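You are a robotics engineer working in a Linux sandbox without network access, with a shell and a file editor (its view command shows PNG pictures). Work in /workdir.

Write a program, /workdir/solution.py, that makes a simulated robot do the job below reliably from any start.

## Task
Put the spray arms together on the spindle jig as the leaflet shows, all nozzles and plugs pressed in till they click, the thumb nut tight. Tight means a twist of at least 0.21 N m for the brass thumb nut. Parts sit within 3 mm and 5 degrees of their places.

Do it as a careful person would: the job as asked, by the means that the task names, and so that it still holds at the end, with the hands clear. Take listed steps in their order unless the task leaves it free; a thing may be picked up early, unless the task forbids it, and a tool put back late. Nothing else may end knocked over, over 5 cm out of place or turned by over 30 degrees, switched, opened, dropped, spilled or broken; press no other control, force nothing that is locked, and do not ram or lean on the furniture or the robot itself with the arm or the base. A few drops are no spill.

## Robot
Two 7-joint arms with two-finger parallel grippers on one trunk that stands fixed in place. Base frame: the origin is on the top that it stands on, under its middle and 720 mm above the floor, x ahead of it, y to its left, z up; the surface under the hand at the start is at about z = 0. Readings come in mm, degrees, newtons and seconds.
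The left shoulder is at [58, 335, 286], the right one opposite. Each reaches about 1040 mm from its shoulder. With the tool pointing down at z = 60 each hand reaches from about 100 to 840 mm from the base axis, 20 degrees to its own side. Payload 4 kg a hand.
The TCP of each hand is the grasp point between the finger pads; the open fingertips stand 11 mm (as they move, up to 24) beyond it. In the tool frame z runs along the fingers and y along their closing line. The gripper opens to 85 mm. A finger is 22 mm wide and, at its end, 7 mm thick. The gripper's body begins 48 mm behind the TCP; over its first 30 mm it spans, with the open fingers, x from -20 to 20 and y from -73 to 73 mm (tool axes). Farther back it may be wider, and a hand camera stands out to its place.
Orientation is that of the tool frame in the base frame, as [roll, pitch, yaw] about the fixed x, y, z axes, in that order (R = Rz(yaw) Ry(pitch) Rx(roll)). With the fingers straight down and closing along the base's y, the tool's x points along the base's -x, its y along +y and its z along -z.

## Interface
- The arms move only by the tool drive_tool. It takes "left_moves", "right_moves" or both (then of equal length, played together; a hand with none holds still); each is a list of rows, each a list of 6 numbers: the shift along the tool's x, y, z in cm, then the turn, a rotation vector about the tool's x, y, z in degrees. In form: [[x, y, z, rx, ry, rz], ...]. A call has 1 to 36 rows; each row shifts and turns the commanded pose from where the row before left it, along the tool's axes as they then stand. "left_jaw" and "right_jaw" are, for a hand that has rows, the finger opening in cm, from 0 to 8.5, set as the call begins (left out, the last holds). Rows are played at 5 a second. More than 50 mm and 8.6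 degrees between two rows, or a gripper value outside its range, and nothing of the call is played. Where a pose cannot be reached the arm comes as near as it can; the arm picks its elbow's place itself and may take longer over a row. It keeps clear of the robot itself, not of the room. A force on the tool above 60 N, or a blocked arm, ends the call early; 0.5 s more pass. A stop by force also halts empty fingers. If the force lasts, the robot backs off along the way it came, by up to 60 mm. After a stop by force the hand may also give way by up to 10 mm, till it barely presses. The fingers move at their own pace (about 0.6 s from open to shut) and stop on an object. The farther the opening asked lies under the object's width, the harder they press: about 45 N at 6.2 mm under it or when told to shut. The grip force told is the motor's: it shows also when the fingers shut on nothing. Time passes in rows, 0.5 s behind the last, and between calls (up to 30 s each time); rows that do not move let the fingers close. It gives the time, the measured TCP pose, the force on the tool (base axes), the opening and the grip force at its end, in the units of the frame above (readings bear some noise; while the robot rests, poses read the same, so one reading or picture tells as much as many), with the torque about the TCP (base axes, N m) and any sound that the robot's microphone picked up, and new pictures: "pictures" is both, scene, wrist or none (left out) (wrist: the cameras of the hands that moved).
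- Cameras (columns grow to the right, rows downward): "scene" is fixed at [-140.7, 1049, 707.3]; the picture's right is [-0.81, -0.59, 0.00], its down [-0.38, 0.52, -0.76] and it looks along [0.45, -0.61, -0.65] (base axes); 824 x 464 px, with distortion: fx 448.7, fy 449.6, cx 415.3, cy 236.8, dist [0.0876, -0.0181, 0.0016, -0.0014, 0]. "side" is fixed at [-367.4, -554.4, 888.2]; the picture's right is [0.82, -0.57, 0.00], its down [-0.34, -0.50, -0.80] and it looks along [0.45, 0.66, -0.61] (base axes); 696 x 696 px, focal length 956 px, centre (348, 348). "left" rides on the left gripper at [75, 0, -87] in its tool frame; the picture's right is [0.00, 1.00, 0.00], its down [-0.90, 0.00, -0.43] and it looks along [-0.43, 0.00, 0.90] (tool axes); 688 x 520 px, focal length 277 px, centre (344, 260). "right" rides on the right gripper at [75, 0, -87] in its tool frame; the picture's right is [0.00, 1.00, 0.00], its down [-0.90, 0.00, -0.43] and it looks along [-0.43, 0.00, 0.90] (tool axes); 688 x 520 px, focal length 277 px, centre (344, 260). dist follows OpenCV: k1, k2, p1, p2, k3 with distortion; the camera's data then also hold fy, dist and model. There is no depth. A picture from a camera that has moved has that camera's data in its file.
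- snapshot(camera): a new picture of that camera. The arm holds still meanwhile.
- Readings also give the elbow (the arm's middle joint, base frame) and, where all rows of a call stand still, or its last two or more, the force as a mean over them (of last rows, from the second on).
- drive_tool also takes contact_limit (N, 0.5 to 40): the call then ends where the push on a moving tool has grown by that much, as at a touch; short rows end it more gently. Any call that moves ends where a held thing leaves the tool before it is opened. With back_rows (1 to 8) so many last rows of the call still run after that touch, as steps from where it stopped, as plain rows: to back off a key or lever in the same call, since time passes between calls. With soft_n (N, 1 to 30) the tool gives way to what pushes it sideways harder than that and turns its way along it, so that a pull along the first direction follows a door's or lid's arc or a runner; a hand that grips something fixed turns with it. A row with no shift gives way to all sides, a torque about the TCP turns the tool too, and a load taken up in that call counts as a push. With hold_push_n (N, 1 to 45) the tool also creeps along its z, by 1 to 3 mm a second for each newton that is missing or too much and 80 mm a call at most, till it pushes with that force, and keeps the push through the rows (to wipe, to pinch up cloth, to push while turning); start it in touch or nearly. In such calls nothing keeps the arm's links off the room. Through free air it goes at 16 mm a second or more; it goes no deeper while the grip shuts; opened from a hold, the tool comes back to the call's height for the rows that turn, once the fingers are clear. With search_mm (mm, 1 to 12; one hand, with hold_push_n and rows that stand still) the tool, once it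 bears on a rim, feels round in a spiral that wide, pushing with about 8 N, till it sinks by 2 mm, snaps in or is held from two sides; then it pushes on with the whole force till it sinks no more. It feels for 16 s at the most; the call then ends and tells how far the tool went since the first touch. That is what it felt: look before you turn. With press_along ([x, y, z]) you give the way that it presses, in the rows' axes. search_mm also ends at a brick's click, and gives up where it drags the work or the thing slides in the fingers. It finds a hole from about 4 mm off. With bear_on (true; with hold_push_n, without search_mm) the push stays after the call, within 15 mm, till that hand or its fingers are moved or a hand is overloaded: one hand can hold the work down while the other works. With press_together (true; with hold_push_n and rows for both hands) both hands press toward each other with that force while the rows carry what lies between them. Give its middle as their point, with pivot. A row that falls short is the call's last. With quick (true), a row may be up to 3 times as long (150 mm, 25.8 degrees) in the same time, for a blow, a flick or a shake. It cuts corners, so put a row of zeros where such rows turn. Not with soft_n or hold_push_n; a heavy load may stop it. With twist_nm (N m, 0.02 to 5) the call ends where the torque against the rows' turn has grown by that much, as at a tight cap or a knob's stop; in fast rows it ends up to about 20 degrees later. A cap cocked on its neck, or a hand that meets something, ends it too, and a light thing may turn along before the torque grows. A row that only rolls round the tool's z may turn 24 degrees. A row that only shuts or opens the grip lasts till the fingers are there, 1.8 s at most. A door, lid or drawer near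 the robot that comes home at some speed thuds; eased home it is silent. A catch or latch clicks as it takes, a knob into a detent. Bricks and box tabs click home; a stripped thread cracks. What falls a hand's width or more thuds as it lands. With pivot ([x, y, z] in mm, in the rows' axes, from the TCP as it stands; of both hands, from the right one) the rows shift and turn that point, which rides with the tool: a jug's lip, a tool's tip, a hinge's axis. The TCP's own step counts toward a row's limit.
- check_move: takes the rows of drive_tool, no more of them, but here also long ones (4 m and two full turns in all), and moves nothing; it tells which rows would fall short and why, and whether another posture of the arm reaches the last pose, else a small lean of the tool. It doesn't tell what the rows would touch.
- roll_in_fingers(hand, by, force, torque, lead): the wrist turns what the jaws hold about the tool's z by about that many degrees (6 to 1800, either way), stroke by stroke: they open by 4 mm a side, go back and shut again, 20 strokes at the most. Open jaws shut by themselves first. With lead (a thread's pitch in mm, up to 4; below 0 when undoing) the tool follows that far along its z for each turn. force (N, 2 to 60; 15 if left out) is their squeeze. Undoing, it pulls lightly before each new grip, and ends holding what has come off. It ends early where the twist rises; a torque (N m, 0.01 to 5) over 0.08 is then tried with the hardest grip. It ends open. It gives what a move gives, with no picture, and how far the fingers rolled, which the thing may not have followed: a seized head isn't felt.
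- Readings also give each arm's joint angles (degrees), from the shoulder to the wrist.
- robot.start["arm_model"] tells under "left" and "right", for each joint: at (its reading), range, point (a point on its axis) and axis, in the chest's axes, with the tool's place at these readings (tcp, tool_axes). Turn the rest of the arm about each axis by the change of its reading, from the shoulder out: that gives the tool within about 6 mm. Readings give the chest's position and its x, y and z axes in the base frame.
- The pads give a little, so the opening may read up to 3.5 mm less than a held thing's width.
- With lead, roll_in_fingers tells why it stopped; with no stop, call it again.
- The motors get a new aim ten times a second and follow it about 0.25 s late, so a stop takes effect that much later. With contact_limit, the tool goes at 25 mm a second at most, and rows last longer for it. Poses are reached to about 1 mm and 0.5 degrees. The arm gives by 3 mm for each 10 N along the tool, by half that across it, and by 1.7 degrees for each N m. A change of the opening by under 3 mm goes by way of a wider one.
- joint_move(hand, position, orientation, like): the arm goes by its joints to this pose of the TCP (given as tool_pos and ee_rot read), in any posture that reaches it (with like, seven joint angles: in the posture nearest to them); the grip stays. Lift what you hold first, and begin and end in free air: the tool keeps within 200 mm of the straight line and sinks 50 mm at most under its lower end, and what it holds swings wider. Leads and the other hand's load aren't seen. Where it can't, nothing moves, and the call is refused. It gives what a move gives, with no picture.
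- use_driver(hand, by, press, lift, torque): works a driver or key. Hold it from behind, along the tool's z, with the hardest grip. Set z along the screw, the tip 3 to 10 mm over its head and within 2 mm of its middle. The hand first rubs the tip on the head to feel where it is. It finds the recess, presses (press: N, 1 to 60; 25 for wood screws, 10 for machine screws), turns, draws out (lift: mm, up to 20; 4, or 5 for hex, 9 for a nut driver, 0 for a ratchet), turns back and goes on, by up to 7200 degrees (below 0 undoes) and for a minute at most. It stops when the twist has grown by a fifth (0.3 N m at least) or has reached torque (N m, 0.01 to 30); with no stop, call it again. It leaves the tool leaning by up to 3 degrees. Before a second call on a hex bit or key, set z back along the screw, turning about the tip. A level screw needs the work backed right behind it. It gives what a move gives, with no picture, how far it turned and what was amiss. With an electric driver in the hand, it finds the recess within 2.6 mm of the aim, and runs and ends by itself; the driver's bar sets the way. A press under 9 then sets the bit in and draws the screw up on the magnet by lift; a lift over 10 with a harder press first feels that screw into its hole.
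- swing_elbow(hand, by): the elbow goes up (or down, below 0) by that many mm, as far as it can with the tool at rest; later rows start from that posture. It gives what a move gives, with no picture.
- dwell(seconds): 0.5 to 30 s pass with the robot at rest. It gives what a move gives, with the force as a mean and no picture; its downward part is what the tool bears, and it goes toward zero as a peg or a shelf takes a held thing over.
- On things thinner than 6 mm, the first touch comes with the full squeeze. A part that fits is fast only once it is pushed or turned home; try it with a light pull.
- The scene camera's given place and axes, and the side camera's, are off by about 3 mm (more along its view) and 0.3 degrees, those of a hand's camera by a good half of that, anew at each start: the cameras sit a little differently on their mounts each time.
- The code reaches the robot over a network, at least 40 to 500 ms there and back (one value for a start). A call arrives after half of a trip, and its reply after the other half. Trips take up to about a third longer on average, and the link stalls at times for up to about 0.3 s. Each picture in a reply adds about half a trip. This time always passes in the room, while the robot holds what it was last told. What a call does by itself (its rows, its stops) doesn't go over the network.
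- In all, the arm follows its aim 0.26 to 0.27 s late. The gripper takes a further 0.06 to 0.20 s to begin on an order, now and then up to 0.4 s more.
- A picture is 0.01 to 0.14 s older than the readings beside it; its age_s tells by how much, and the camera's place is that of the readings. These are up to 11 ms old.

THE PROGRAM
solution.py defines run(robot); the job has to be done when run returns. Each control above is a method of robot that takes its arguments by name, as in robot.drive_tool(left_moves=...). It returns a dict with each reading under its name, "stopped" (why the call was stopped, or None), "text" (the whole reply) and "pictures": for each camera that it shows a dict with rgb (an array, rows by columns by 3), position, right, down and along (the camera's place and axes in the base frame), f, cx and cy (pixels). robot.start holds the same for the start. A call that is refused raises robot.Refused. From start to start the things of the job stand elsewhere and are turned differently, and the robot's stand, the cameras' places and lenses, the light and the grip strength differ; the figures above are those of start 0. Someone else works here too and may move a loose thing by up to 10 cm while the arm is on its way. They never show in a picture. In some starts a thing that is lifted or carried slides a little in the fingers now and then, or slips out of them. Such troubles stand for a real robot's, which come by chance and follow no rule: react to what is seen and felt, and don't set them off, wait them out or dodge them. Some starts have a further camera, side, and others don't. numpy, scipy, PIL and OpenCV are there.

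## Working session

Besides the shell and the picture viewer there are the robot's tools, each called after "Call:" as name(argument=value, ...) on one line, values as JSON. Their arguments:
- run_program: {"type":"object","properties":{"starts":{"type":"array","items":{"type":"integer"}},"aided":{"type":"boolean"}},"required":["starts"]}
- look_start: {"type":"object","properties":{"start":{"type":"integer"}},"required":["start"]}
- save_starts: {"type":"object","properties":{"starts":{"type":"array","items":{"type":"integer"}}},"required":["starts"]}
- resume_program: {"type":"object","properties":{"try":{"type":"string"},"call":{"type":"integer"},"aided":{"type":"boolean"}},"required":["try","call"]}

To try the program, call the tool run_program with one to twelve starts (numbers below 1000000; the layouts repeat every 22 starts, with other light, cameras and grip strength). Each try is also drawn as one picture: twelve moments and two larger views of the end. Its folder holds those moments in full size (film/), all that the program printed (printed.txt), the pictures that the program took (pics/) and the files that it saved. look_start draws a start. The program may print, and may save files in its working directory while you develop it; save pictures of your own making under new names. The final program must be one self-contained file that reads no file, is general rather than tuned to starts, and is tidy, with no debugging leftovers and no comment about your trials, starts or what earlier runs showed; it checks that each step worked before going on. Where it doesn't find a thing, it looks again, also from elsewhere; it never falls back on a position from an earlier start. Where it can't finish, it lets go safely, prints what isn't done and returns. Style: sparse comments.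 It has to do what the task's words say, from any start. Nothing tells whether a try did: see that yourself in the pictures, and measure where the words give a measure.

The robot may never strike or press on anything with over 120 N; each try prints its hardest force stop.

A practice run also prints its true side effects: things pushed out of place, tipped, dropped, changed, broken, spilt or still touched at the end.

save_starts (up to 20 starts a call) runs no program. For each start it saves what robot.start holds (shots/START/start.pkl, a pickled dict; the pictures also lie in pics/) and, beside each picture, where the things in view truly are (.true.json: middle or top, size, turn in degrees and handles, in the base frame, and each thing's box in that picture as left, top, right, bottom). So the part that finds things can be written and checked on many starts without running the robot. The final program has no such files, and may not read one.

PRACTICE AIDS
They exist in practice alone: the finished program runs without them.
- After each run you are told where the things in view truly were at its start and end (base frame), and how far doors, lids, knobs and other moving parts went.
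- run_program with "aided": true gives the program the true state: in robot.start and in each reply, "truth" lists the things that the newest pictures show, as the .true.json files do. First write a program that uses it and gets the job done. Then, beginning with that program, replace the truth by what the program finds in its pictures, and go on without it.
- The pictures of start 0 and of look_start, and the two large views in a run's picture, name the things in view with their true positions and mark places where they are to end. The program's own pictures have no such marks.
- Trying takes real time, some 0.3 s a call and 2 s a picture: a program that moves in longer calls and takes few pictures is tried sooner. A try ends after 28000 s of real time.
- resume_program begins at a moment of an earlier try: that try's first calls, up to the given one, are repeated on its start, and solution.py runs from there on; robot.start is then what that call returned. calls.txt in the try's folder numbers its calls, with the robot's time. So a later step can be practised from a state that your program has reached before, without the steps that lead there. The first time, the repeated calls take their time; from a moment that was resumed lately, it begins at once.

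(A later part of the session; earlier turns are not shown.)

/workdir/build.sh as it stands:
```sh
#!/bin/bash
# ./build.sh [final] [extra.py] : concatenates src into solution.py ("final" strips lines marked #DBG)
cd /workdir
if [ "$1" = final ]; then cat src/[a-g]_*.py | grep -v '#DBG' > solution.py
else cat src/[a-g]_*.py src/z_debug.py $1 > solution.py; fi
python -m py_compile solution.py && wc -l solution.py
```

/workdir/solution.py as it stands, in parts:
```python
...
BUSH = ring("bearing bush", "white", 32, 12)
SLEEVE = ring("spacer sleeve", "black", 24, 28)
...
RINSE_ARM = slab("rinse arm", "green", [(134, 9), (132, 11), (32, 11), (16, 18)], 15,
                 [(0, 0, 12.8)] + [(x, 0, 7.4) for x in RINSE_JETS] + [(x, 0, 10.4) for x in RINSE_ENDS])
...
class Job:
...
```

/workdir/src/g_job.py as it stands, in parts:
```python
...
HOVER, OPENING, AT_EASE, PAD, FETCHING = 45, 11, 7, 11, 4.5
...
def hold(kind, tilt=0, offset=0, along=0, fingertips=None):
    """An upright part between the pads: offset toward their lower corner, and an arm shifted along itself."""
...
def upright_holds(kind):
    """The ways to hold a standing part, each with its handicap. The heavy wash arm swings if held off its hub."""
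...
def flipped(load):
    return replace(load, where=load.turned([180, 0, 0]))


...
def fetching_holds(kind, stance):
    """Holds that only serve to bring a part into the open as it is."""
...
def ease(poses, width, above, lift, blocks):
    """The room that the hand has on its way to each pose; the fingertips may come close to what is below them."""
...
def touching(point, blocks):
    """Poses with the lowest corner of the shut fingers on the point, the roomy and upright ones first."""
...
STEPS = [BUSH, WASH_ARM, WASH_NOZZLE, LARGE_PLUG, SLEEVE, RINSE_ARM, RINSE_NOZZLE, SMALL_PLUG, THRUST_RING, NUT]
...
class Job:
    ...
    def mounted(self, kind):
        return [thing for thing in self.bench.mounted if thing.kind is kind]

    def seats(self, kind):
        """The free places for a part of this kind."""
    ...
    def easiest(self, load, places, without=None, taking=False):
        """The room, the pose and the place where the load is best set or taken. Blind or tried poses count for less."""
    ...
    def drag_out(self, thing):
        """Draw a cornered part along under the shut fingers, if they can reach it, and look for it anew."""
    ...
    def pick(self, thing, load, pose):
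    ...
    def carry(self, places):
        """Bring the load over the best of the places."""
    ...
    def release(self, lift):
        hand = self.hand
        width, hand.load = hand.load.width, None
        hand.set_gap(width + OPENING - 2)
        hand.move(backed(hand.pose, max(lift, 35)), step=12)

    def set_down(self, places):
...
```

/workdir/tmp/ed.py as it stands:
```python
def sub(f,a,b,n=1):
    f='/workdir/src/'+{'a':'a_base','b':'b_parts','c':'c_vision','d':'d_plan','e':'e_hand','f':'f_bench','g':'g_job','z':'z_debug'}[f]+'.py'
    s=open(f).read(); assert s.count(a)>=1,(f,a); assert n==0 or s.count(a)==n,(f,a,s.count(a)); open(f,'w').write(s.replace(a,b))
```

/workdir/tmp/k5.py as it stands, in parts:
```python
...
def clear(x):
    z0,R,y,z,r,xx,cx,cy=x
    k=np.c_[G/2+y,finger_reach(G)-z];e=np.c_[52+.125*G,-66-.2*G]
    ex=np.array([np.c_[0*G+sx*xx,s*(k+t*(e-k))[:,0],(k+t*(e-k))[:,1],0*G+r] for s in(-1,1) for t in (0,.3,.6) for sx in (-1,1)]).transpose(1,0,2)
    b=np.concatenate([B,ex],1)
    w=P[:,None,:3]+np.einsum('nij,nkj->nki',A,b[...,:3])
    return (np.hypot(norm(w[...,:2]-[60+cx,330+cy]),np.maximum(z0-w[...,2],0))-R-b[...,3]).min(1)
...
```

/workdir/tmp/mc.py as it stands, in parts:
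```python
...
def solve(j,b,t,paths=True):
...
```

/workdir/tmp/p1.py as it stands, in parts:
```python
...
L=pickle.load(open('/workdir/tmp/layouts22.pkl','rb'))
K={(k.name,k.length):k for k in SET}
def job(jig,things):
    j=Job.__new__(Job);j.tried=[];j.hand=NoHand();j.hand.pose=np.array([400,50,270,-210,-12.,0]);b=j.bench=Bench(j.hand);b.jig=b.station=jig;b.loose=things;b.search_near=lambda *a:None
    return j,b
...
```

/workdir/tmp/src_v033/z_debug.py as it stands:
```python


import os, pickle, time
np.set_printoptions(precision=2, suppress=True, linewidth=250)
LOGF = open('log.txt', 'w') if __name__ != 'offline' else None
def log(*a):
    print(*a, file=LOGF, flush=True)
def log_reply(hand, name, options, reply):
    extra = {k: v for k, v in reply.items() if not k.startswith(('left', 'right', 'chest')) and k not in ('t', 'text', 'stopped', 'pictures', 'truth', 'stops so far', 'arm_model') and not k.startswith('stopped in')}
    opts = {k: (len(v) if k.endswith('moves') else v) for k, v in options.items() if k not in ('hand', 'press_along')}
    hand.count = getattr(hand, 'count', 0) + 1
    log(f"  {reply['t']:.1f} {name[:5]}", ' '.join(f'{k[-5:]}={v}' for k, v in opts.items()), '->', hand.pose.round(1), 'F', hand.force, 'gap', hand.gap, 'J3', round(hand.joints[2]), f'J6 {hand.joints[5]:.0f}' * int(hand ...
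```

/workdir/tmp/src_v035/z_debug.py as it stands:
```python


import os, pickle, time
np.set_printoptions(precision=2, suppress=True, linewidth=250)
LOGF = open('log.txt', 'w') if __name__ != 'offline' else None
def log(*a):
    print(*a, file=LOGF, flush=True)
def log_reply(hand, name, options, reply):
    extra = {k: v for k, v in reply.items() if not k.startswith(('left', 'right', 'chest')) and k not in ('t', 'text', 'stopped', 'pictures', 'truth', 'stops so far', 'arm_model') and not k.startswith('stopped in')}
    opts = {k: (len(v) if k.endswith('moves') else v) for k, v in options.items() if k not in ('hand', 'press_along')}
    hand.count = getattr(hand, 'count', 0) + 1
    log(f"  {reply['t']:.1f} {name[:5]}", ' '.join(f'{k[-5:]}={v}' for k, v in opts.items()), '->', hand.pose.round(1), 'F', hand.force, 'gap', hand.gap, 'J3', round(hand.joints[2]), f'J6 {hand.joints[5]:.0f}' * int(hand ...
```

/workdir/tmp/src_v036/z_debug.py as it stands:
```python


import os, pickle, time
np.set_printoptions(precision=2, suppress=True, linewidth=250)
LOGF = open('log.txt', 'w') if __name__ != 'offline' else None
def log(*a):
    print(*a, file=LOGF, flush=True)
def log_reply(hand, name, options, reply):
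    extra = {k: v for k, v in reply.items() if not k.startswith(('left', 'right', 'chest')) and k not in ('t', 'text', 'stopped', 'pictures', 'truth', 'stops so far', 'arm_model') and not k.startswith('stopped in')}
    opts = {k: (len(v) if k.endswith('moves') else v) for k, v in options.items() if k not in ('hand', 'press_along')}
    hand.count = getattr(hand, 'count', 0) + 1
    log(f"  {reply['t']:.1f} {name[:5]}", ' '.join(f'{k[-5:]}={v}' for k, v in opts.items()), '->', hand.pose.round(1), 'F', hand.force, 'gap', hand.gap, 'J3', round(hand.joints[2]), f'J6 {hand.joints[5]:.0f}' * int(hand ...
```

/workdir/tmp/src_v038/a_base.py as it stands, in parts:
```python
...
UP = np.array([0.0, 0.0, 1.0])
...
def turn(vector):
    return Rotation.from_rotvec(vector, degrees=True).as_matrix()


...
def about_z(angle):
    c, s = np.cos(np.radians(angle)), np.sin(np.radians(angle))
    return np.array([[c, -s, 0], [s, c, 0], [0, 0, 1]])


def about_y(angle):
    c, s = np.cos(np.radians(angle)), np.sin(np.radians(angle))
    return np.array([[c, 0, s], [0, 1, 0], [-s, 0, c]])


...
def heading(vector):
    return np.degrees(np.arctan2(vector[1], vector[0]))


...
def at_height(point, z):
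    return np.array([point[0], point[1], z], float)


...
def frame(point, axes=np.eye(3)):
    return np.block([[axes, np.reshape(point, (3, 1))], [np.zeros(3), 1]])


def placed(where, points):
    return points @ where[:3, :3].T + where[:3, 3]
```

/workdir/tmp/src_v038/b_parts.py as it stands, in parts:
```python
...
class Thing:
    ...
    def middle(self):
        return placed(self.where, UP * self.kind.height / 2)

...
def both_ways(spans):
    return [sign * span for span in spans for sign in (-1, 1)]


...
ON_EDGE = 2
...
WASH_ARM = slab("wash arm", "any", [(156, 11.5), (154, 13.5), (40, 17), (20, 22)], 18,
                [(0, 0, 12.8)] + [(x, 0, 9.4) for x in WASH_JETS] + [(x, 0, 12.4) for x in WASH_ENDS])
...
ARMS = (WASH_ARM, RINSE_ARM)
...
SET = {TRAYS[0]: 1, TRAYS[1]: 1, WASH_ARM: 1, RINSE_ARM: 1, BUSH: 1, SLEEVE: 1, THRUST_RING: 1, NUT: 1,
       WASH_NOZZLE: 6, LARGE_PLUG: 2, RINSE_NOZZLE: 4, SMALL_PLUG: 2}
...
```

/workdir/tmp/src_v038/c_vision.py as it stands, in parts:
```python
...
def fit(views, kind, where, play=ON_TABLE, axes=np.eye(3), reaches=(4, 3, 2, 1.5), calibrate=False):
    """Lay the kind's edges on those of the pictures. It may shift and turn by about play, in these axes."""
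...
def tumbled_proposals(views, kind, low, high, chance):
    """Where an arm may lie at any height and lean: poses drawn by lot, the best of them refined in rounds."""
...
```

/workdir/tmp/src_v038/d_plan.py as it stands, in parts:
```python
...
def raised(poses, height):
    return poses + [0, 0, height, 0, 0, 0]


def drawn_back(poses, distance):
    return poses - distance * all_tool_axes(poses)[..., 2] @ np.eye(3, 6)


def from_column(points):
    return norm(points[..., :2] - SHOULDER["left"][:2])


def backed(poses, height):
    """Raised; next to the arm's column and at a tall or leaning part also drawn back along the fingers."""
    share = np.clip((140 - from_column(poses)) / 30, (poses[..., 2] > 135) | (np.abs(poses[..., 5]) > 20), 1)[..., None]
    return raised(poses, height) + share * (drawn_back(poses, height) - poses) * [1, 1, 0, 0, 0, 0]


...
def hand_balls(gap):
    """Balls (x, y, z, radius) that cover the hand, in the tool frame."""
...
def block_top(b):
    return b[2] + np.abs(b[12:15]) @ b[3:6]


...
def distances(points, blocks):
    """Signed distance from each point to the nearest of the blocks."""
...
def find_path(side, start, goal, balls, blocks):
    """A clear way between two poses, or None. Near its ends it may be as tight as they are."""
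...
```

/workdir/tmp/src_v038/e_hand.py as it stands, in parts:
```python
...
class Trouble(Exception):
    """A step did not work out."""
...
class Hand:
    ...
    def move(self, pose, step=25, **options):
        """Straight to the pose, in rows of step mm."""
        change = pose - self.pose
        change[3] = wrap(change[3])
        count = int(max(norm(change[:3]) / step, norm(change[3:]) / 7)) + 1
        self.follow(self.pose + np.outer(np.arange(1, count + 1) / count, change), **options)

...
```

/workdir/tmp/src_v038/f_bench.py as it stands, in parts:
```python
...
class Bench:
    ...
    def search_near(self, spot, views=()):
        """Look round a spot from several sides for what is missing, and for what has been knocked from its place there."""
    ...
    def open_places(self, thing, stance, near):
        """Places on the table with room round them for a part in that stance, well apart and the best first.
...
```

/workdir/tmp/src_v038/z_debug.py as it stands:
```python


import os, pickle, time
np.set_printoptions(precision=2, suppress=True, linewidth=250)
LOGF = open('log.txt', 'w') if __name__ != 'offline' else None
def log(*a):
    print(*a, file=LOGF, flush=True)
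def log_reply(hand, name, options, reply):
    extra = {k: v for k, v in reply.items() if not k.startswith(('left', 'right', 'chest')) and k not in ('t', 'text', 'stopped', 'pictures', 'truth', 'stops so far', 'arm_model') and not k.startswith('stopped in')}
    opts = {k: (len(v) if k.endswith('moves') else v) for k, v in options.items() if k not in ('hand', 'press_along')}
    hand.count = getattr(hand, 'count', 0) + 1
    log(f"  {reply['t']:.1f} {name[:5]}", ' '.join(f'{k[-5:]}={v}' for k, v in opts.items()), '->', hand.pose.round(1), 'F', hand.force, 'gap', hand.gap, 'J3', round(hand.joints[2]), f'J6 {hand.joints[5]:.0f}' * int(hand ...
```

View /workdir/tmp/a.png

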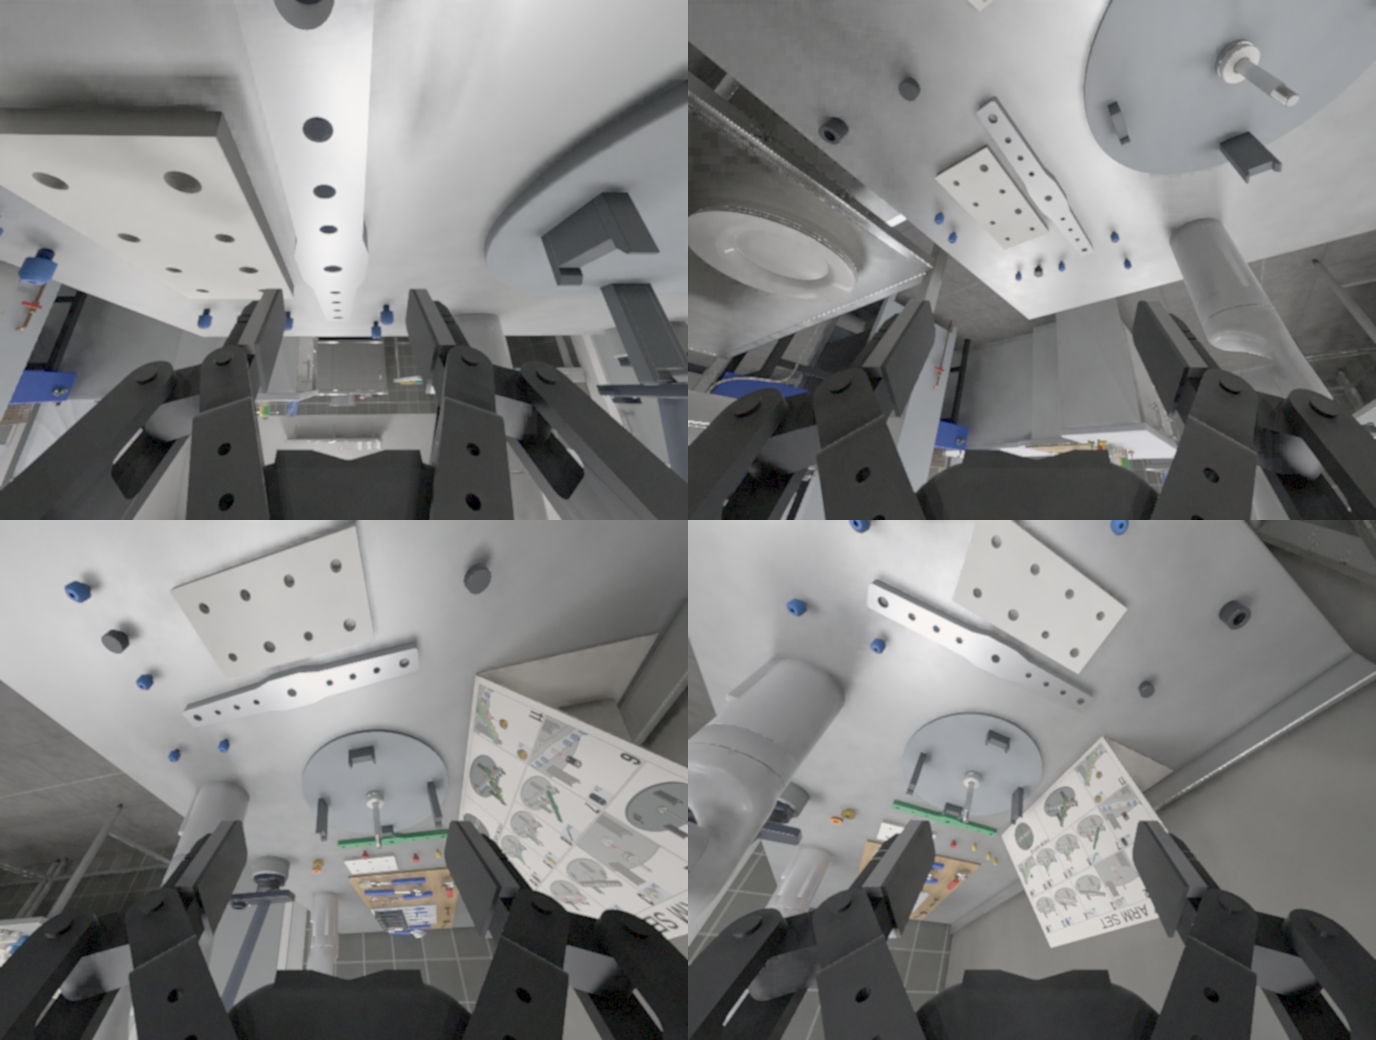

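```bash
cd /workdir/tmp && cat > e39.py <<'E'
from ed import sub
# recognition
sub('f','''            self.search_near(gone[0].middle, views)
''','''            self.search_near(gone[0].middle, [] if gone[0].kind.length else views)
''')
sub('f','''        places = [fit(views, kind, where, np.full(6, 10)) for where in tumbled_proposals(views, kind, low, high, self.chance)]
''','''        arms = [Thing(kind, fit(views, kind, where, np.full(6, 10)))
                for where in tumbled_proposals(views, kind, low, high, self.chance)]
        places = [arm.where if arm.askew else fit(views, kind, frame(arm.middle * [1, 1, 0], about_z(heading(arm.where[:, 0]))))
                  for arm in arms]
''')
# slanting set-down
sub('b','''ON_EDGE = 2
''','''ON_EDGE, SLANTING = 2, 3
''')
sub('f','''        lie = frame(0 * UP, turn([50, 0, 0]) if stance == ON_EDGE else about_y(90 - 90 * stance)) @ frame(-UP * kind.height / 2)
''','''        lean = {ON_EDGE: (50, 0, 0), SLANTING: (0, 28, 0)}.get(stance, (0, 90 - 90 * stance, 0))
        lie = frame(0 * UP, turn(lean)) @ frame(-UP * kind.height / 2)
''')
sub('g','''        hand, kind = self.hand, self.hand.load.kind
        pose, place = self.carry([frame(3 * UP) @ place for place in places])
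        hand.move(raised(pose, 3), step=5, contact_limit=3)
        if not hand.stopped:
            hand.move(raised(pose, -12), step=1, contact_limit=2)
        self.release(HOVER)
        if (part := Thing(kind, frame(-3 * UP) @ place)).stance == ON_EDGE:
            self.bench.search_near(part.middle)
''','''        """Lower the load till the table bears it, which also levels a slanting arm, and let go."""
        hand, kind = self.hand, self.hand.load.kind
        pose, place = self.carry([frame(3 * UP) @ place for place in places])
        part = Thing(kind, frame(-3 * UP) @ place)
        hand.move(raised(pose, 3), step=5, contact_limit=3)
        if part.askew:
            hand.move(raised(pose, -part.middle[2]), step=2, contact_limit=5)
        elif not hand.stopped:
            hand.move(raised(pose, -12), step=1, contact_limit=2)
        self.release(HOVER)
        if part.askew:
            self.bench.search_near(part.middle)
''')
sub('g','''            self.set_down([place for stance in (1, -1, ON_EDGE, 0) for place in self.bench.open_places(load, stance, hand.point)])
''','''            stances = (1, -1, SLANTING, ON_EDGE) if load.kind in ARMS else (1, -1, 0)
            self.set_down([place for stance in stances for place in self.bench.open_places(load, stance, hand.point)])
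''')
# drawing an arm
sub('g','''def way_out(thing, blocks, chance):
    """A pose on top of a cornered part, and the stroke that draws it toward the open. A lying part goes along its axis."""
    corners = placed(thing.where, np.vstack(thing.kind.solids))
    crown = at_height(placed(thing.where, UP * (thing.kind.stem + thing.kind.height) / 2), corners[:, 2].max())
    walls, strokes = [b for b in blocks if block_top(b) > corners[:, 2].min() + 1], []
''','''def crown(thing):
    head = placed(thing.where, UP * (thing.kind.stem + thing.kind.height) / 2)
    return at_height(head, placed(thing.where, np.vstack(thing.kind.solids))[:, 2].max())


def way_out(thing, poses, width, blocks, chance):
    """One of these poses on a cornered part, and the stroke that draws it toward the open. A lying part goes along its axis."""
    shape = thing.kind.solids or [strokes([thing.kind.lines[0] * [1, 1, share]], 10)[0] for share in (0.3, 0.7)]
    corners = placed(thing.where, np.vstack(shape))
    walls, options = [b for b in blocks if block_top(b) > corners[:, 2].min() + 1], []
''')
sub('g','''        for step in steps[1:count][::-2]:
            openness = distances(crown + step + np.outer((0, 30, 70), UP), walls).clip(max=60).mean()
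            strokes.append((openness + 0.2 * min(from_column(crown + step), 230) + chance.uniform(0, 6), step @ np.eye(3, 6)))
    poses = touching(crown, blocks)
    for _, stroke in sorted(strokes, key=first, reverse=True) if len(poses) else ():
        room = np.minimum(ease(poses, 0, lambda rows, share: rows + share * stroke, 1, blocks),
                          ease(poses + stroke, 0, drawn_back, HOVER, blocks))
''','''        for step in steps[1:count][::-2]:
            end = thing.middle + step
            openness = distances(end + np.outer((0, 8, 38, 78), UP), walls).clip(max=60).mean()
            options.append((openness + 0.2 * min(from_column(end), 230) + chance.uniform(0, 4), step @ np.eye(3, 6)))
    for _, stroke in sorted(options, key=first, reverse=True) if len(poses) else ():
        room = np.minimum(ease(poses, width, lambda rows, share: rows + share * stroke, 1, blocks),
                          ease(poses + stroke, width, drawn_back, HOVER, blocks))
''')
sub('g','''        """Draw a cornered part along under the shut fingers, if they can reach it, and look for it anew."""
        hand, bench = self.hand, self.bench
        way = way_out(thing, bench.blocks(thing), bench.chance)
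''','''        """Draw a cornered part along under the shut fingers, if they can reach it."""
        hand, blocks = self.hand, self.bench.blocks(thing)
        way = way_out(thing, touching(crown(thing), blocks), 0, blocks, self.bench.chance)
''')
sub('g','''            hand.move(drawn_back(hand.pose, HOVER), step=8)
        bench.loose.remove(thing)
        bench.search_near(thing.middle)
''','''            hand.move(drawn_back(hand.pose, HOVER), step=8)

    def draw_out(self, arm):
        """Grip a cornered arm wherever there is room, and draw it along the table."""
        for tilt, along in itertools.product((0, 20, -20), both_ways((68, 46, 100, 130))):
            load = hold(arm.kind, tilt, 0, along) if arm.stance == 1 else flipped(hold(arm.kind, tilt, 0, along))
            room, pose, _ = self.easiest(load, [arm.where], arm, taking=True)
            way = room > 2 and way_out(arm, pose[None], load.width, self.bench.blocks(arm), self.bench.chance)
            if way:
                log('draw', arm.kind.name, arm.middle, tilt, along, round(room, 1), way)  #DBG
                self.pick(arm, load, pose)
                self.hand.move(raised(self.hand.pose, 1) + way[1], step=4, contact_limit=15)
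                self.release(HOVER)
                break
''')
sub('g','''        self.tried.pop()
        hand.move(backed(pose, HOVER), step=12)
''','''        self.tried.pop()
        return pose
''')
sub('g','''            if kind not in ARMS:
                self.drag_out(things[0])
            bench.leeway = min(bench.leeway + 1.5, 4)
            raise Trouble(f"there is no room to grip the {kind.name}")
        thing, load, pose, places = plan
        self.pick(thing, load, pose)
''','''            self.make_room(things[0])
            raise Trouble(f"there is no room to grip the {kind.name}")
        thing, load, pose, places = plan
        self.hand.move(backed(self.pick(thing, load, pose), HOVER), step=12)
''')
sub('g','''    def touch(self, pose, play):
''','''    def make_room(self, thing):
        """Bring a cornered part toward the open, and look for it anew."""
        bench = self.bench
        if thing.kind not in ARMS:
            self.drag_out(thing)
        elif thing.stance and not thing.askew:
            self.draw_out(thing)
        bench.loose = [other for other in bench.loose if other is not thing]
        bench.search_near(thing.middle)
        bench.leeway = min(bench.leeway + 1.5, 4)

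    def touch(self, pose, play):
''')
sub('g','''def upright_holds(kind):
    """The ways to hold a standing part, each with its handicap. The heavy wash arm swings if held off its hub."""
    for along in (0, *both_ways((19, 46, 68))) if kind.length else (0,):
''','''def upright_holds(kind, askew=False):
    """The ways to hold a standing part, each with its handicap. The heavy wash arm swings if held off its hub."""
    spans = () if not kind.length else (19,) if kind is WASH_ARM and not askew else (19, 46, 68, 100)
    for along in (0, *both_ways(spans)):
''')
sub('g','''def fetching_holds(kind, stance):
''','''def fetching_holds(kind, stance, askew):
''')
sub('g','''for handicap, load in upright_holds(kind) for roll in (90, -90)]''','''for handicap, load in upright_holds(kind, askew) for roll in (90, -90)]''')
sub('g','''ways = list(upright_holds(kind)) if stance == 1''','''ways = list(upright_holds(kind, askew)) if stance == 1''')
sub('g','''in fetching_holds(kind, stance)]''','''in fetching_holds(kind, stance, askew)]''')
E
python e39.py && cd .. && ./build.sh && cat tmp/mc.py | head -50
```

```text
1791 solution.py
from p1 import *
def sample(seed):
    rng=np.random.default_rng(seed);s=int(rng.integers(22));jig,ts=L[s]
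    j,b=job(jig,[Thing(K[n,l],w) for n,l,w in ts])
    order=[k for k in STEPS for _ in range(SET[k])]
    n=rng.choice([i for i,k in enumerate(order) if not k.length]);kind=order[n]
    for i,k in enumerate(order[:n+1]):
        own=sorted([t for t in b.loose if t.kind is k],key=lambda t:from_column(t.middle))
        src=own[0].middle if own else np.array([400,50,0.])
        if own: b.loose.remove(own[0])
        seat=j.seats(k)[0]
        if i<n: b.mounted.append(Thing(k,seat))
    p=(src+rng.uniform()*(seat[:3,3]-src))[:2]
    stance=rng.choice([0,1,-1],p=[.8,.08,.12]) if kind.stem else rng.choice([0,1],p=[.6,.4]) if kind is SLEEVE else 1
    if kind is NUT: stance=rng.choice([1,-1])
    a=rng.uniform(0,360);d=rng.exponential(70 if stance==0 else 30);yaw=a+90+rng.normal()*15
    def make(p,yaw,z):
        return Thing(kind,frame(np.r_[p,z+(kind.height if stance else kind.width)/2],about_z(yaw)@about_y(90-90*stance))@frame(-UP*kind.height/2))
    def gap(t,z):
        pts=placed(t.where,np.vstack(kind.solids));return distances(pts,[x for x in blocks if block_top(x)>z+1]).min()
    blocks=b.blocks()
    for _ in range(200):
        z=b.floor(np.r_[p,15])
        if gap(make(p,yaw,z),z)>0: break
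        p=p+rng.normal(size=2)*12
    for _ in range(int(d/2)):
        q=p+2*about_z(a)[:2,0];z2=min(z,b.floor(np.r_[q,15]))
        if z2<z: q=q+16*about_z(a)[:2,0]
        if gap(make(q,yaw,z2),z2)<0: break
        p,z=q,z2
    return s,j,b,make(p,yaw,z)
def solve(j,b,t,paths=True):
    out=[];b.loose.append(t)
    for rep in range(5):
        LOG.clear()
        try: thing,load,pose,places=j.plan([t])
        except ValueError as e: return out+["NOROOM"]
        j.hand.pose=np.r_[t.middle[:2]*.3+[280,230],230,heading(t.middle-SHOULDER['left'])+100,0,0]
        out.append(float(LOG[-1][4]))
        if paths and find_path('left',j.hand.pose,backed(pose,HOVER),hand_balls(load.width+OPENING),b.blocks()) is None: return out+['NOPATH1']
        j.hand.pose=backed(pose,HOVER);b.loose.remove(thing)
        r2,p2,seat=j.easiest(load,places or j.seats(t.kind));lift=lift_over(t.kind,seat);j.tried.append(p2)
        if paths and find_path('left',j.hand.pose,raised(p2,lift),np.r_[hand_balls(load.width),thing_balls(load)],b.blocks()) is None: return out+['NOPATH2']
        if not places: return out
        t=Thing(t.kind,seat);b.loose.append(t)
    return out+['LOOP']
if __name__=='__main__':
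    seeds=range(int(sys.argv[1]),int(sys.argv[2]),2) if len(sys.argv)==3 else map(int,sys.argv[1:])
    for seed in seeds:
        s,j,b,t=sample(seed);t0=time.time();o=solve(j,b,t)
```

```bash
cd /workdir/tmp && cat > m3.py <<'E'
from mc import *
import collections
def moved(seed):
    rng=np.random.default_rng(seed);s=int(rng.integers(22));jig,ts=L[s]
    j,b=job(jig,[Thing(K[n,l],w) for n,l,w in ts]);kind=ARMS[seed%4//2]
    for k in STEPS[:STEPS.index(kind)]:
        for _ in range(SET[k]):
            own=[t for t in b.loose if t.kind is k]
            if own: b.loose.remove(own[0])
            b.mounted.append(Thing(k,j.seats(k)[0]))
    arm=[t for t in b.loose if t.kind is kind][0];b.loose.remove(arm)
    walls=[x for x in b.blocks() if block_top(x)>6]
    for _ in range(300):
        w=frame(about_z(rng.uniform(0,360))[:,0]*rng.uniform(40,100))@arm.where@frame(0*UP,about_z(rng.uniform(-10,10)))
        pts=placed(w,strokes([kind.lines[0]*[1,1,.3]],5)[0])
        if distances(pts,walls).min()>2: return s,j,b,Thing(kind,w)
    return s,j,b,arm
for seed in range(int(sys.argv[1]),int(sys.argv[2]),2):
    s,j,b,t=moved(seed);out=[];t0=time.time()
    def pick(arm,load,pose):
        out.append('path' if find_path('left',j.hand.pose,backed(pose,HOVER),hand_balls(load.width+OPENING),b.blocks()) is not None else 'NOPATH')
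    j.pick=pick;j.release=lambda *a:None;j.hand.move=lambda *a,**k:None
    for rep in range(4):
        o=solve(j,b,t);out+=o
        if o[-1]!='NOROOM': break
        LOG.clear();j.draw_out(t);b.loose.remove(t)
        if LOG:
            l=LOG[-1];out.append(('draw',l[3],l[4],l[6][1][:2].round().tolist()));t=Thing(t.kind,frame(l[6][1][:3])@t.where)
        b.leeway=min(b.leeway+1.5,4)
    if len(out)>1 or isinstance(out[0],str) or out[0]<3: print(seed,s,t.kind.name,out,round(time.time()-t0),flush=True)
E
(timeout 500 python m3.py 0 160 > o0.txt 2>&1 & timeout 500 python m3.py 1 160 > o1.txt 2>&1; wait); cat o0.txt o1.txt | cut -c1-190 | head -50
```

```text
20 19 wash arm [6.6, 7.0] 2
24 8 wash arm ['NOROOM', 'path', ('draw', 0, -130, [23.0, -39.0]), 6.9] 1
36 8 wash arm [0.5, 7.0] 3
40 12 wash arm [2.4] 1
48 2 wash arm [2.4] 1
120 7 wash arm ['NOROOM', 'path', ('draw', 0, -130, [23.0, -39.0]), 6.9] 1
140 13 wash arm ['NOROOM', 'path', ('draw', 0, -68, [-0.0, -45.0]), 6.9] 1
152 15 wash arm [2.0] 1
41 14 wash arm ['NOROOM', 'path', ('draw', 0, -68, [-22.0, 39.0]), 6.9] 2
53 16 wash arm ['NOROOM', 'path', ('draw', 0, -68, [18.0, 30.0]), 6.9] 1
73 18 wash arm [1.7] 1
81 1 wash arm [2.3] 1
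93 21 wash arm ['NOROOM', 'path', ('draw', 0, -68, [0.0, 45.0]), 6.9] 1
101 6 wash arm ['NOROOM', 'path', ('draw', 0, -130, [-23.0, -39.0]), 6.9] 1
105 6 wash arm ['NOROOM', 'path', ('draw', 0, -130, [18.0, -30.0]), 6.9] 1
113 6 wash arm ['NOROOM', 'path', ('draw', 0, -68, [20.0, -35.0]), 7.0, 6.9] 5
129 12 wash arm [2.8] 1
157 0 wash arm ['NOROOM', 'path', ('draw', 20, 100, [-23.0, -39.0]), 6.9] 1
```

```bash
cd /workdir && cat > tmp/x_draw.py <<'E'

plain_plan, plain_mount, done = Job.plan, Job.mount, set()
def plan(self, things):
    kind = things[0].kind
    if kind in ARMS and ('draw', kind) not in done and kind is not None:
        done.add(('draw', kind))
        return ()
    return plain_plan(self, things)
def mount(self):
    load = self.hand.load
    if load.kind in ARMS and ('slant', load.kind) not in done:
        done.add(('slant', load.kind))
        self.hand.move(raised(self.hand.pose, 80))
        log('FORCED SLANT')
        return self.set_down(self.bench.open_places(load, SLANTING, self.hand.point))
    plain_mount(self)
Job.plan, Job.mount = plan, mount
STEPS[:] = [BUSH, WASH_ARM, SLEEVE, RINSE_ARM]
Job.tighten = lambda self: None
E
./build.sh tmp/x_draw.py
```

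```text
1810 solution.py
```

Call:
run_program(starts=[115,109,7,12], aided=true)

```text
start 115: the program ran to its end; ended at 410 s after 205 calls; force stops 0; side effects: none; picture: runs/039_start115/film.png
truly, at the start (base frame, mm): wash arm middle [345.0, 512.0, 9.0], turned 1.0 degrees; rinse arm middle [353.0, 73.0, 8.0], turned -2.0 degrees; bearing bush middle [574.0, 627.0, 6.0], turned 165.0 degrees; spacer sleeve middle [510.0, 713.0, 14.0], turned -49.0 degrees; thrust ring middle [108.0, -78.0, 5.0], turned -138.0 degrees; wash nozzle middle [285.0, 717.0, 12.0], turned -78.0 degrees; wash nozzle middle [143.0, 459.0, 12.0], turned 67.0 degrees; wash nozzle middle [55.0, 459.0, 12.0], turned -14.0 degrees; large end plug middle [121.0, 628.0, 12.0], turned -155.0 degrees; wash nozzle middle [332.0, 704.0, 12.0], turned -68.0 degrees; wash nozzle middle [112.0, 579.0, 12.0], turned 14.0 degrees; wash nozzle middle [126.0, 674.0, 12.0], turned -31.0 degrees; large end plug middle [495.0, 589.0, 12.0], turned -40.0 degrees; rinse nozzle middle [560.0, -93.0, 12.0], turned -95.0 degrees; small end plug middle [275.0, 11.0, 12.0], turned 35.0 degrees; small end plug middle [404.0, -42.0, 12.0], turned 86.0 degrees
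truly, at the end (base frame, mm): wash arm middle [346.0, 271.0, 41.0], turned -90.0 degrees; rinse arm middle [345.0, 270.0, 86.0], turned -180.0 degrees; bearing bush middle [345.0, 271.0, 26.0], turned 66.0 degrees; spacer sleeve middle [345.0, 270.0, 64.0], turned -47.0 degrees; thrust ring middle [108.0, -78.0, 5.0], turned -138.0 degrees; wash nozzle middle [285.0, 717.0, 12.0], turned -78.0 degrees; wash nozzle middle [143.0, 459.0, 12.0], turned 67.0 degrees; wash nozzle middle [55.0, 459.0, 12.0], turned -14.0 degrees; large end plug middle [121.0, 628.0, 12.0], turned -155.0 degrees; wash nozzle middle [332.0, 704.0, 12.0], turned -68.0 degrees; wash nozzle middle [112.0, 579.0, 12.0], turned 14.0 degrees; wash nozzle middle [126.0, 674.0, 12.0], turned -31.0 degrees; large end plug middle [495.0, 589.0, 12.0], turned -40.0 degrees; rinse nozzle middle [560.0, -93.0, 12.0], turned -95.0 degrees; small end plug middle [275.0, 11.0, 12.0], turned 35.0 degrees; small end plug middle [404.0, -42.0, 12.0], turned 86.0 degrees
there is no room to grip the wash arm
the wash arm was not where it had been seen
there is no room to grip the rinse arm
the rinse arm slipped out of the fingers
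Not done: tighten the thumb nut.

start 109: the program ran to its end; ended at 392 s after 181 calls; force stops 0; side effects: none; picture: runs/039_start109/film.png
truly, at the start (base frame, mm): wash arm middle [288.0, 542.0, 9.0], turned -1.0 degrees; rinse arm middle [275.0, 85.0, 8.0], turned -2.0 degrees; bearing bush middle [384.0, 644.0, 6.0], turned 65.0 degrees; spacer sleeve middle [467.0, 771.0, 14.0], turned 104.0 degrees; thrust ring middle [492.0, 63.0, 5.0], turned -70.0 degrees; wash nozzle middle [-18.0, 427.0, 12.0], turned 110.0 degrees; wash nozzle middle [98.0, 581.0, 12.0], turned 100.0 degrees; wash nozzle middle [279.0, 761.0, 12.0], turned 70.0 degrees; large end plug middle [389.0, 749.0, 12.0], turned -28.0 degrees; wash nozzle middle [247.0, 706.0, 16.0], turned 0.0 degrees; wash nozzle middle [101.0, 510.0, 12.0], turned -106.0 degrees; wash nozzle middle [603.0, 698.0, 12.0], turned -164.0 degrees; large end plug middle [531.0, 646.0, 12.0], turned 25.0 degrees; rinse nozzle middle [131.0, 228.0, 12.0], turned -69.0 degrees; small end plug middle [78.0, 247.0, 12.0], turned -29.0 degrees; small end plug middle [-26.0, 138.0, 12.0], turned 142.0 degrees
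truly, at the end (base frame, mm): wash arm middle [296.0, 319.0, 41.0], turned 90.0 degrees; rinse arm middle [295.0, 320.0, 86.0], turned 0.0 degrees; bearing bush middle [294.0, 320.0, 26.0], turned -14.0 degrees; spacer sleeve middle [295.0, 320.0, 64.0], turned 1.0 degrees; thrust ring middle [492.0, 63.0, 5.0], turned -70.0 degrees; wash nozzle middle [-18.0, 427.0, 12.0], turned 110.0 degrees; wash nozzle middle [98.0, 581.0, 12.0], turned 100.0 degrees; wash nozzle middle [279.0, 761.0, 12.0], turned 70.0 degrees; large end plug middle [389.0, 749.0, 12.0], turned -28.0 degrees; wash nozzle middle [247.0, 706.0, 16.0], turned 0.0 degrees; wash nozzle middle [101.0, 510.0, 12.0], turned -106.0 degrees; wash nozzle middle [603.0, 698.0, 12.0], turned -164.0 degrees; large end plug middle [531.0, 646.0, 12.0], turned 25.0 degrees; rinse nozzle middle [131.0, 228.0, 12.0], turned -69.0 degrees; small end plug middle [78.0, 247.0, 12.0], turned -29.0 degrees; small end plug middle [-26.0, 138.0, 12.0], turned 142.0 degrees
there is no room to grip the wash arm
the spacer sleeve was not where it had been seen
there is no room to grip the rinse arm
Not done: tighten the thumb nut.

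start 7: the program ran to its end; ended at 398 s after 185 calls; force stops 0; side effects: none; picture: runs/039_start7/film.png
truly, at the start (base frame, mm): wash arm middle [207.0, 506.0, 9.0], turned 177.0 degrees; rinse arm middle [331.0, 56.0, 8.0], turned 1.0 degrees; bearing bush middle [609.0, 632.0, 6.0], turned -177.0 degrees; spacer sleeve middle [470.0, 580.0, 14.0], turned -170.0 degrees; thrust ring middle [443.0, -19.0, 5.0], turned -77.0 degrees; wash nozzle middle [212.0, 717.0, 12.0], turned -142.0 degrees; wash nozzle middle [165.0, 587.0, 12.0], turned 55.0 degrees; wash nozzle middle [106.0, 383.0, 12.0], turned 3.0 degrees; large end plug middle [534.0, 572.0, 12.0], turned 69.0 degrees; wash nozzle middle [170.0, 270.0, 12.0], turned 49.0 degrees; wash nozzle middle [499.0, 642.0, 12.0], turned -66.0 degrees; wash nozzle middle [341.0, 705.0, 12.0], turned 153.0 degrees; large end plug middle [663.0, 510.0, 12.0], turned -74.0 degrees; rinse nozzle middle [137.0, 163.0, 12.0], turned -8.0 degrees; small end plug middle [53.0, -129.0, 12.0], turned 147.0 degrees; small end plug middle [135.0, 43.0, 12.0], turned -94.0 degrees
truly, at the end (base frame, mm): wash arm middle [346.0, 270.0, 41.0], turned 90.0 degrees; rinse arm middle [346.0, 270.0, 86.0], turned 0.0 degrees; bearing bush middle [344.0, 270.0, 26.0], turned 83.0 degrees; spacer sleeve middle [345.0, 269.0, 64.0], turned -178.0 degrees; thrust ring middle [443.0, -19.0, 5.0], turned -77.0 degrees; wash nozzle middle [212.0, 717.0, 12.0], turned -142.0 degrees; wash nozzle middle [165.0, 587.0, 12.0], turned 55.0 degrees; wash nozzle middle [106.0, 383.0, 12.0], turned 3.0 degrees; large end plug middle [534.0, 572.0, 12.0], turned 69.0 degrees; wash nozzle middle [170.0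, 270.0, 12.0], turned 49.0 degrees; wash nozzle middle [499.0, 642.0, 12.0], turned -66.0 degrees; wash nozzle middle [341.0, 705.0, 12.0], turned 153.0 degrees; large end plug middle [663.0, 510.0, 12.0], turned -74.0 degrees; rinse nozzle middle [137.0, 163.0, 12.0], turned -8.0 degrees; small end plug middle [53.0, -129.0, 12.0], turned 147.0 degrees; small end plug middle [135.0, 43.0, 12.0], turned -94.0 degrees
there is no room to grip the wash arm
the wash arm was not where it had been seen
there is no room to grip the rinse arm
Not done: tighten the thumb nut.

start 12: the program ran to its end; ended at 403 s after 175 calls; force stops 0; side effects: none; picture: runs/039_start12/film.png
truly, at the start (base frame, mm): wash arm middle [339.0, 608.0, 9.0], turned -4.0 degrees; rinse arm middle [319.0, 169.0, 8.0], turned 3.0 degrees; bearing bush middle [593.0, 630.0, 6.0], turned -12.0 degrees; spacer sleeve middle [540.0, 640.0, 14.0], turned -55.0 degrees; thrust ring middle [582.0, 30.0, 5.0], turned -39.0 degrees; wash nozzle middle [231.0, 808.0, 12.0], turned 106.0 degrees; wash nozzle middle [345.0, 807.0, 12.0], turned -73.0 degrees; wash nozzle middle [67.0, 677.0, 12.0], turned 132.0 degrees; large end plug middle [414.0, 823.0, 12.0], turned -16.0 degrees; wash nozzle middle [126.0, 679.0, 12.0], turned -135.0 degrees; wash nozzle middle [622.0, 728.0, 12.0], turned 114.0 degrees; wash nozzle middle [123.0, 453.0, 12.0], turned 115.0 degrees; large end plug middle [426.0, 764.0, 12.0], turned -22.0 degrees; rinse nozzle middle [420.0, 113.0, 12.0], turned 88.0 degrees; small end plug middle [491.0, 75.0, 12.0], turned -26.0 degrees; small end plug middle [168.0, 66.0, 12.0], turned 135.0 degrees
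truly, at the end (base frame, mm): wash arm middle [345.0, 370.0, 41.0], turned -90.0 degrees; rinse arm middle [344.0, 370.0, 86.0], turned 0.0 degrees; bearing bush middle [345.0, 371.0, 26.0], turned -94.0 degrees; spacer sleeve middle [344.0, 370.0, 64.0], turned -112.0 degrees; thrust ring middle [582.0, 30.0, 5.0], turned -39.0 degrees; wash nozzle middle [231.0, 808.0, 12.0], turned 106.0 degrees; wash nozzle middle [345.0, 807.0, 12.0], turned -73.0 degrees; wash nozzle middle [67.0, 677.0, 12.0], turned 132.0 degrees; large end plug middle [414.0, 823.0, 12.0], turned -16.0 degrees; wash nozzle middle [126.0, 679.0, 12.0], turned -135.0 degrees; wash nozzle middle [622.0, 728.0, 12.0], turned 114.0 degrees; wash nozzle middle [123.0, 453.0, 12.0], turned 115.0 degrees; large end plug middle [426.0, 764.0, 12.0], turned -22.0 degrees; rinse nozzle middle [420.0, 113.0, 12.0], turned 88.0 degrees; small end plug middle [491.0, 75.0, 12.0], turned -26.0 degrees; small end plug middle [168.0, 66.0, 12.0], turned 135.0 degrees
there is no room to grip the wash arm
there is no room to grip the rinse arm
Not done: tighten the thumb nut.
```

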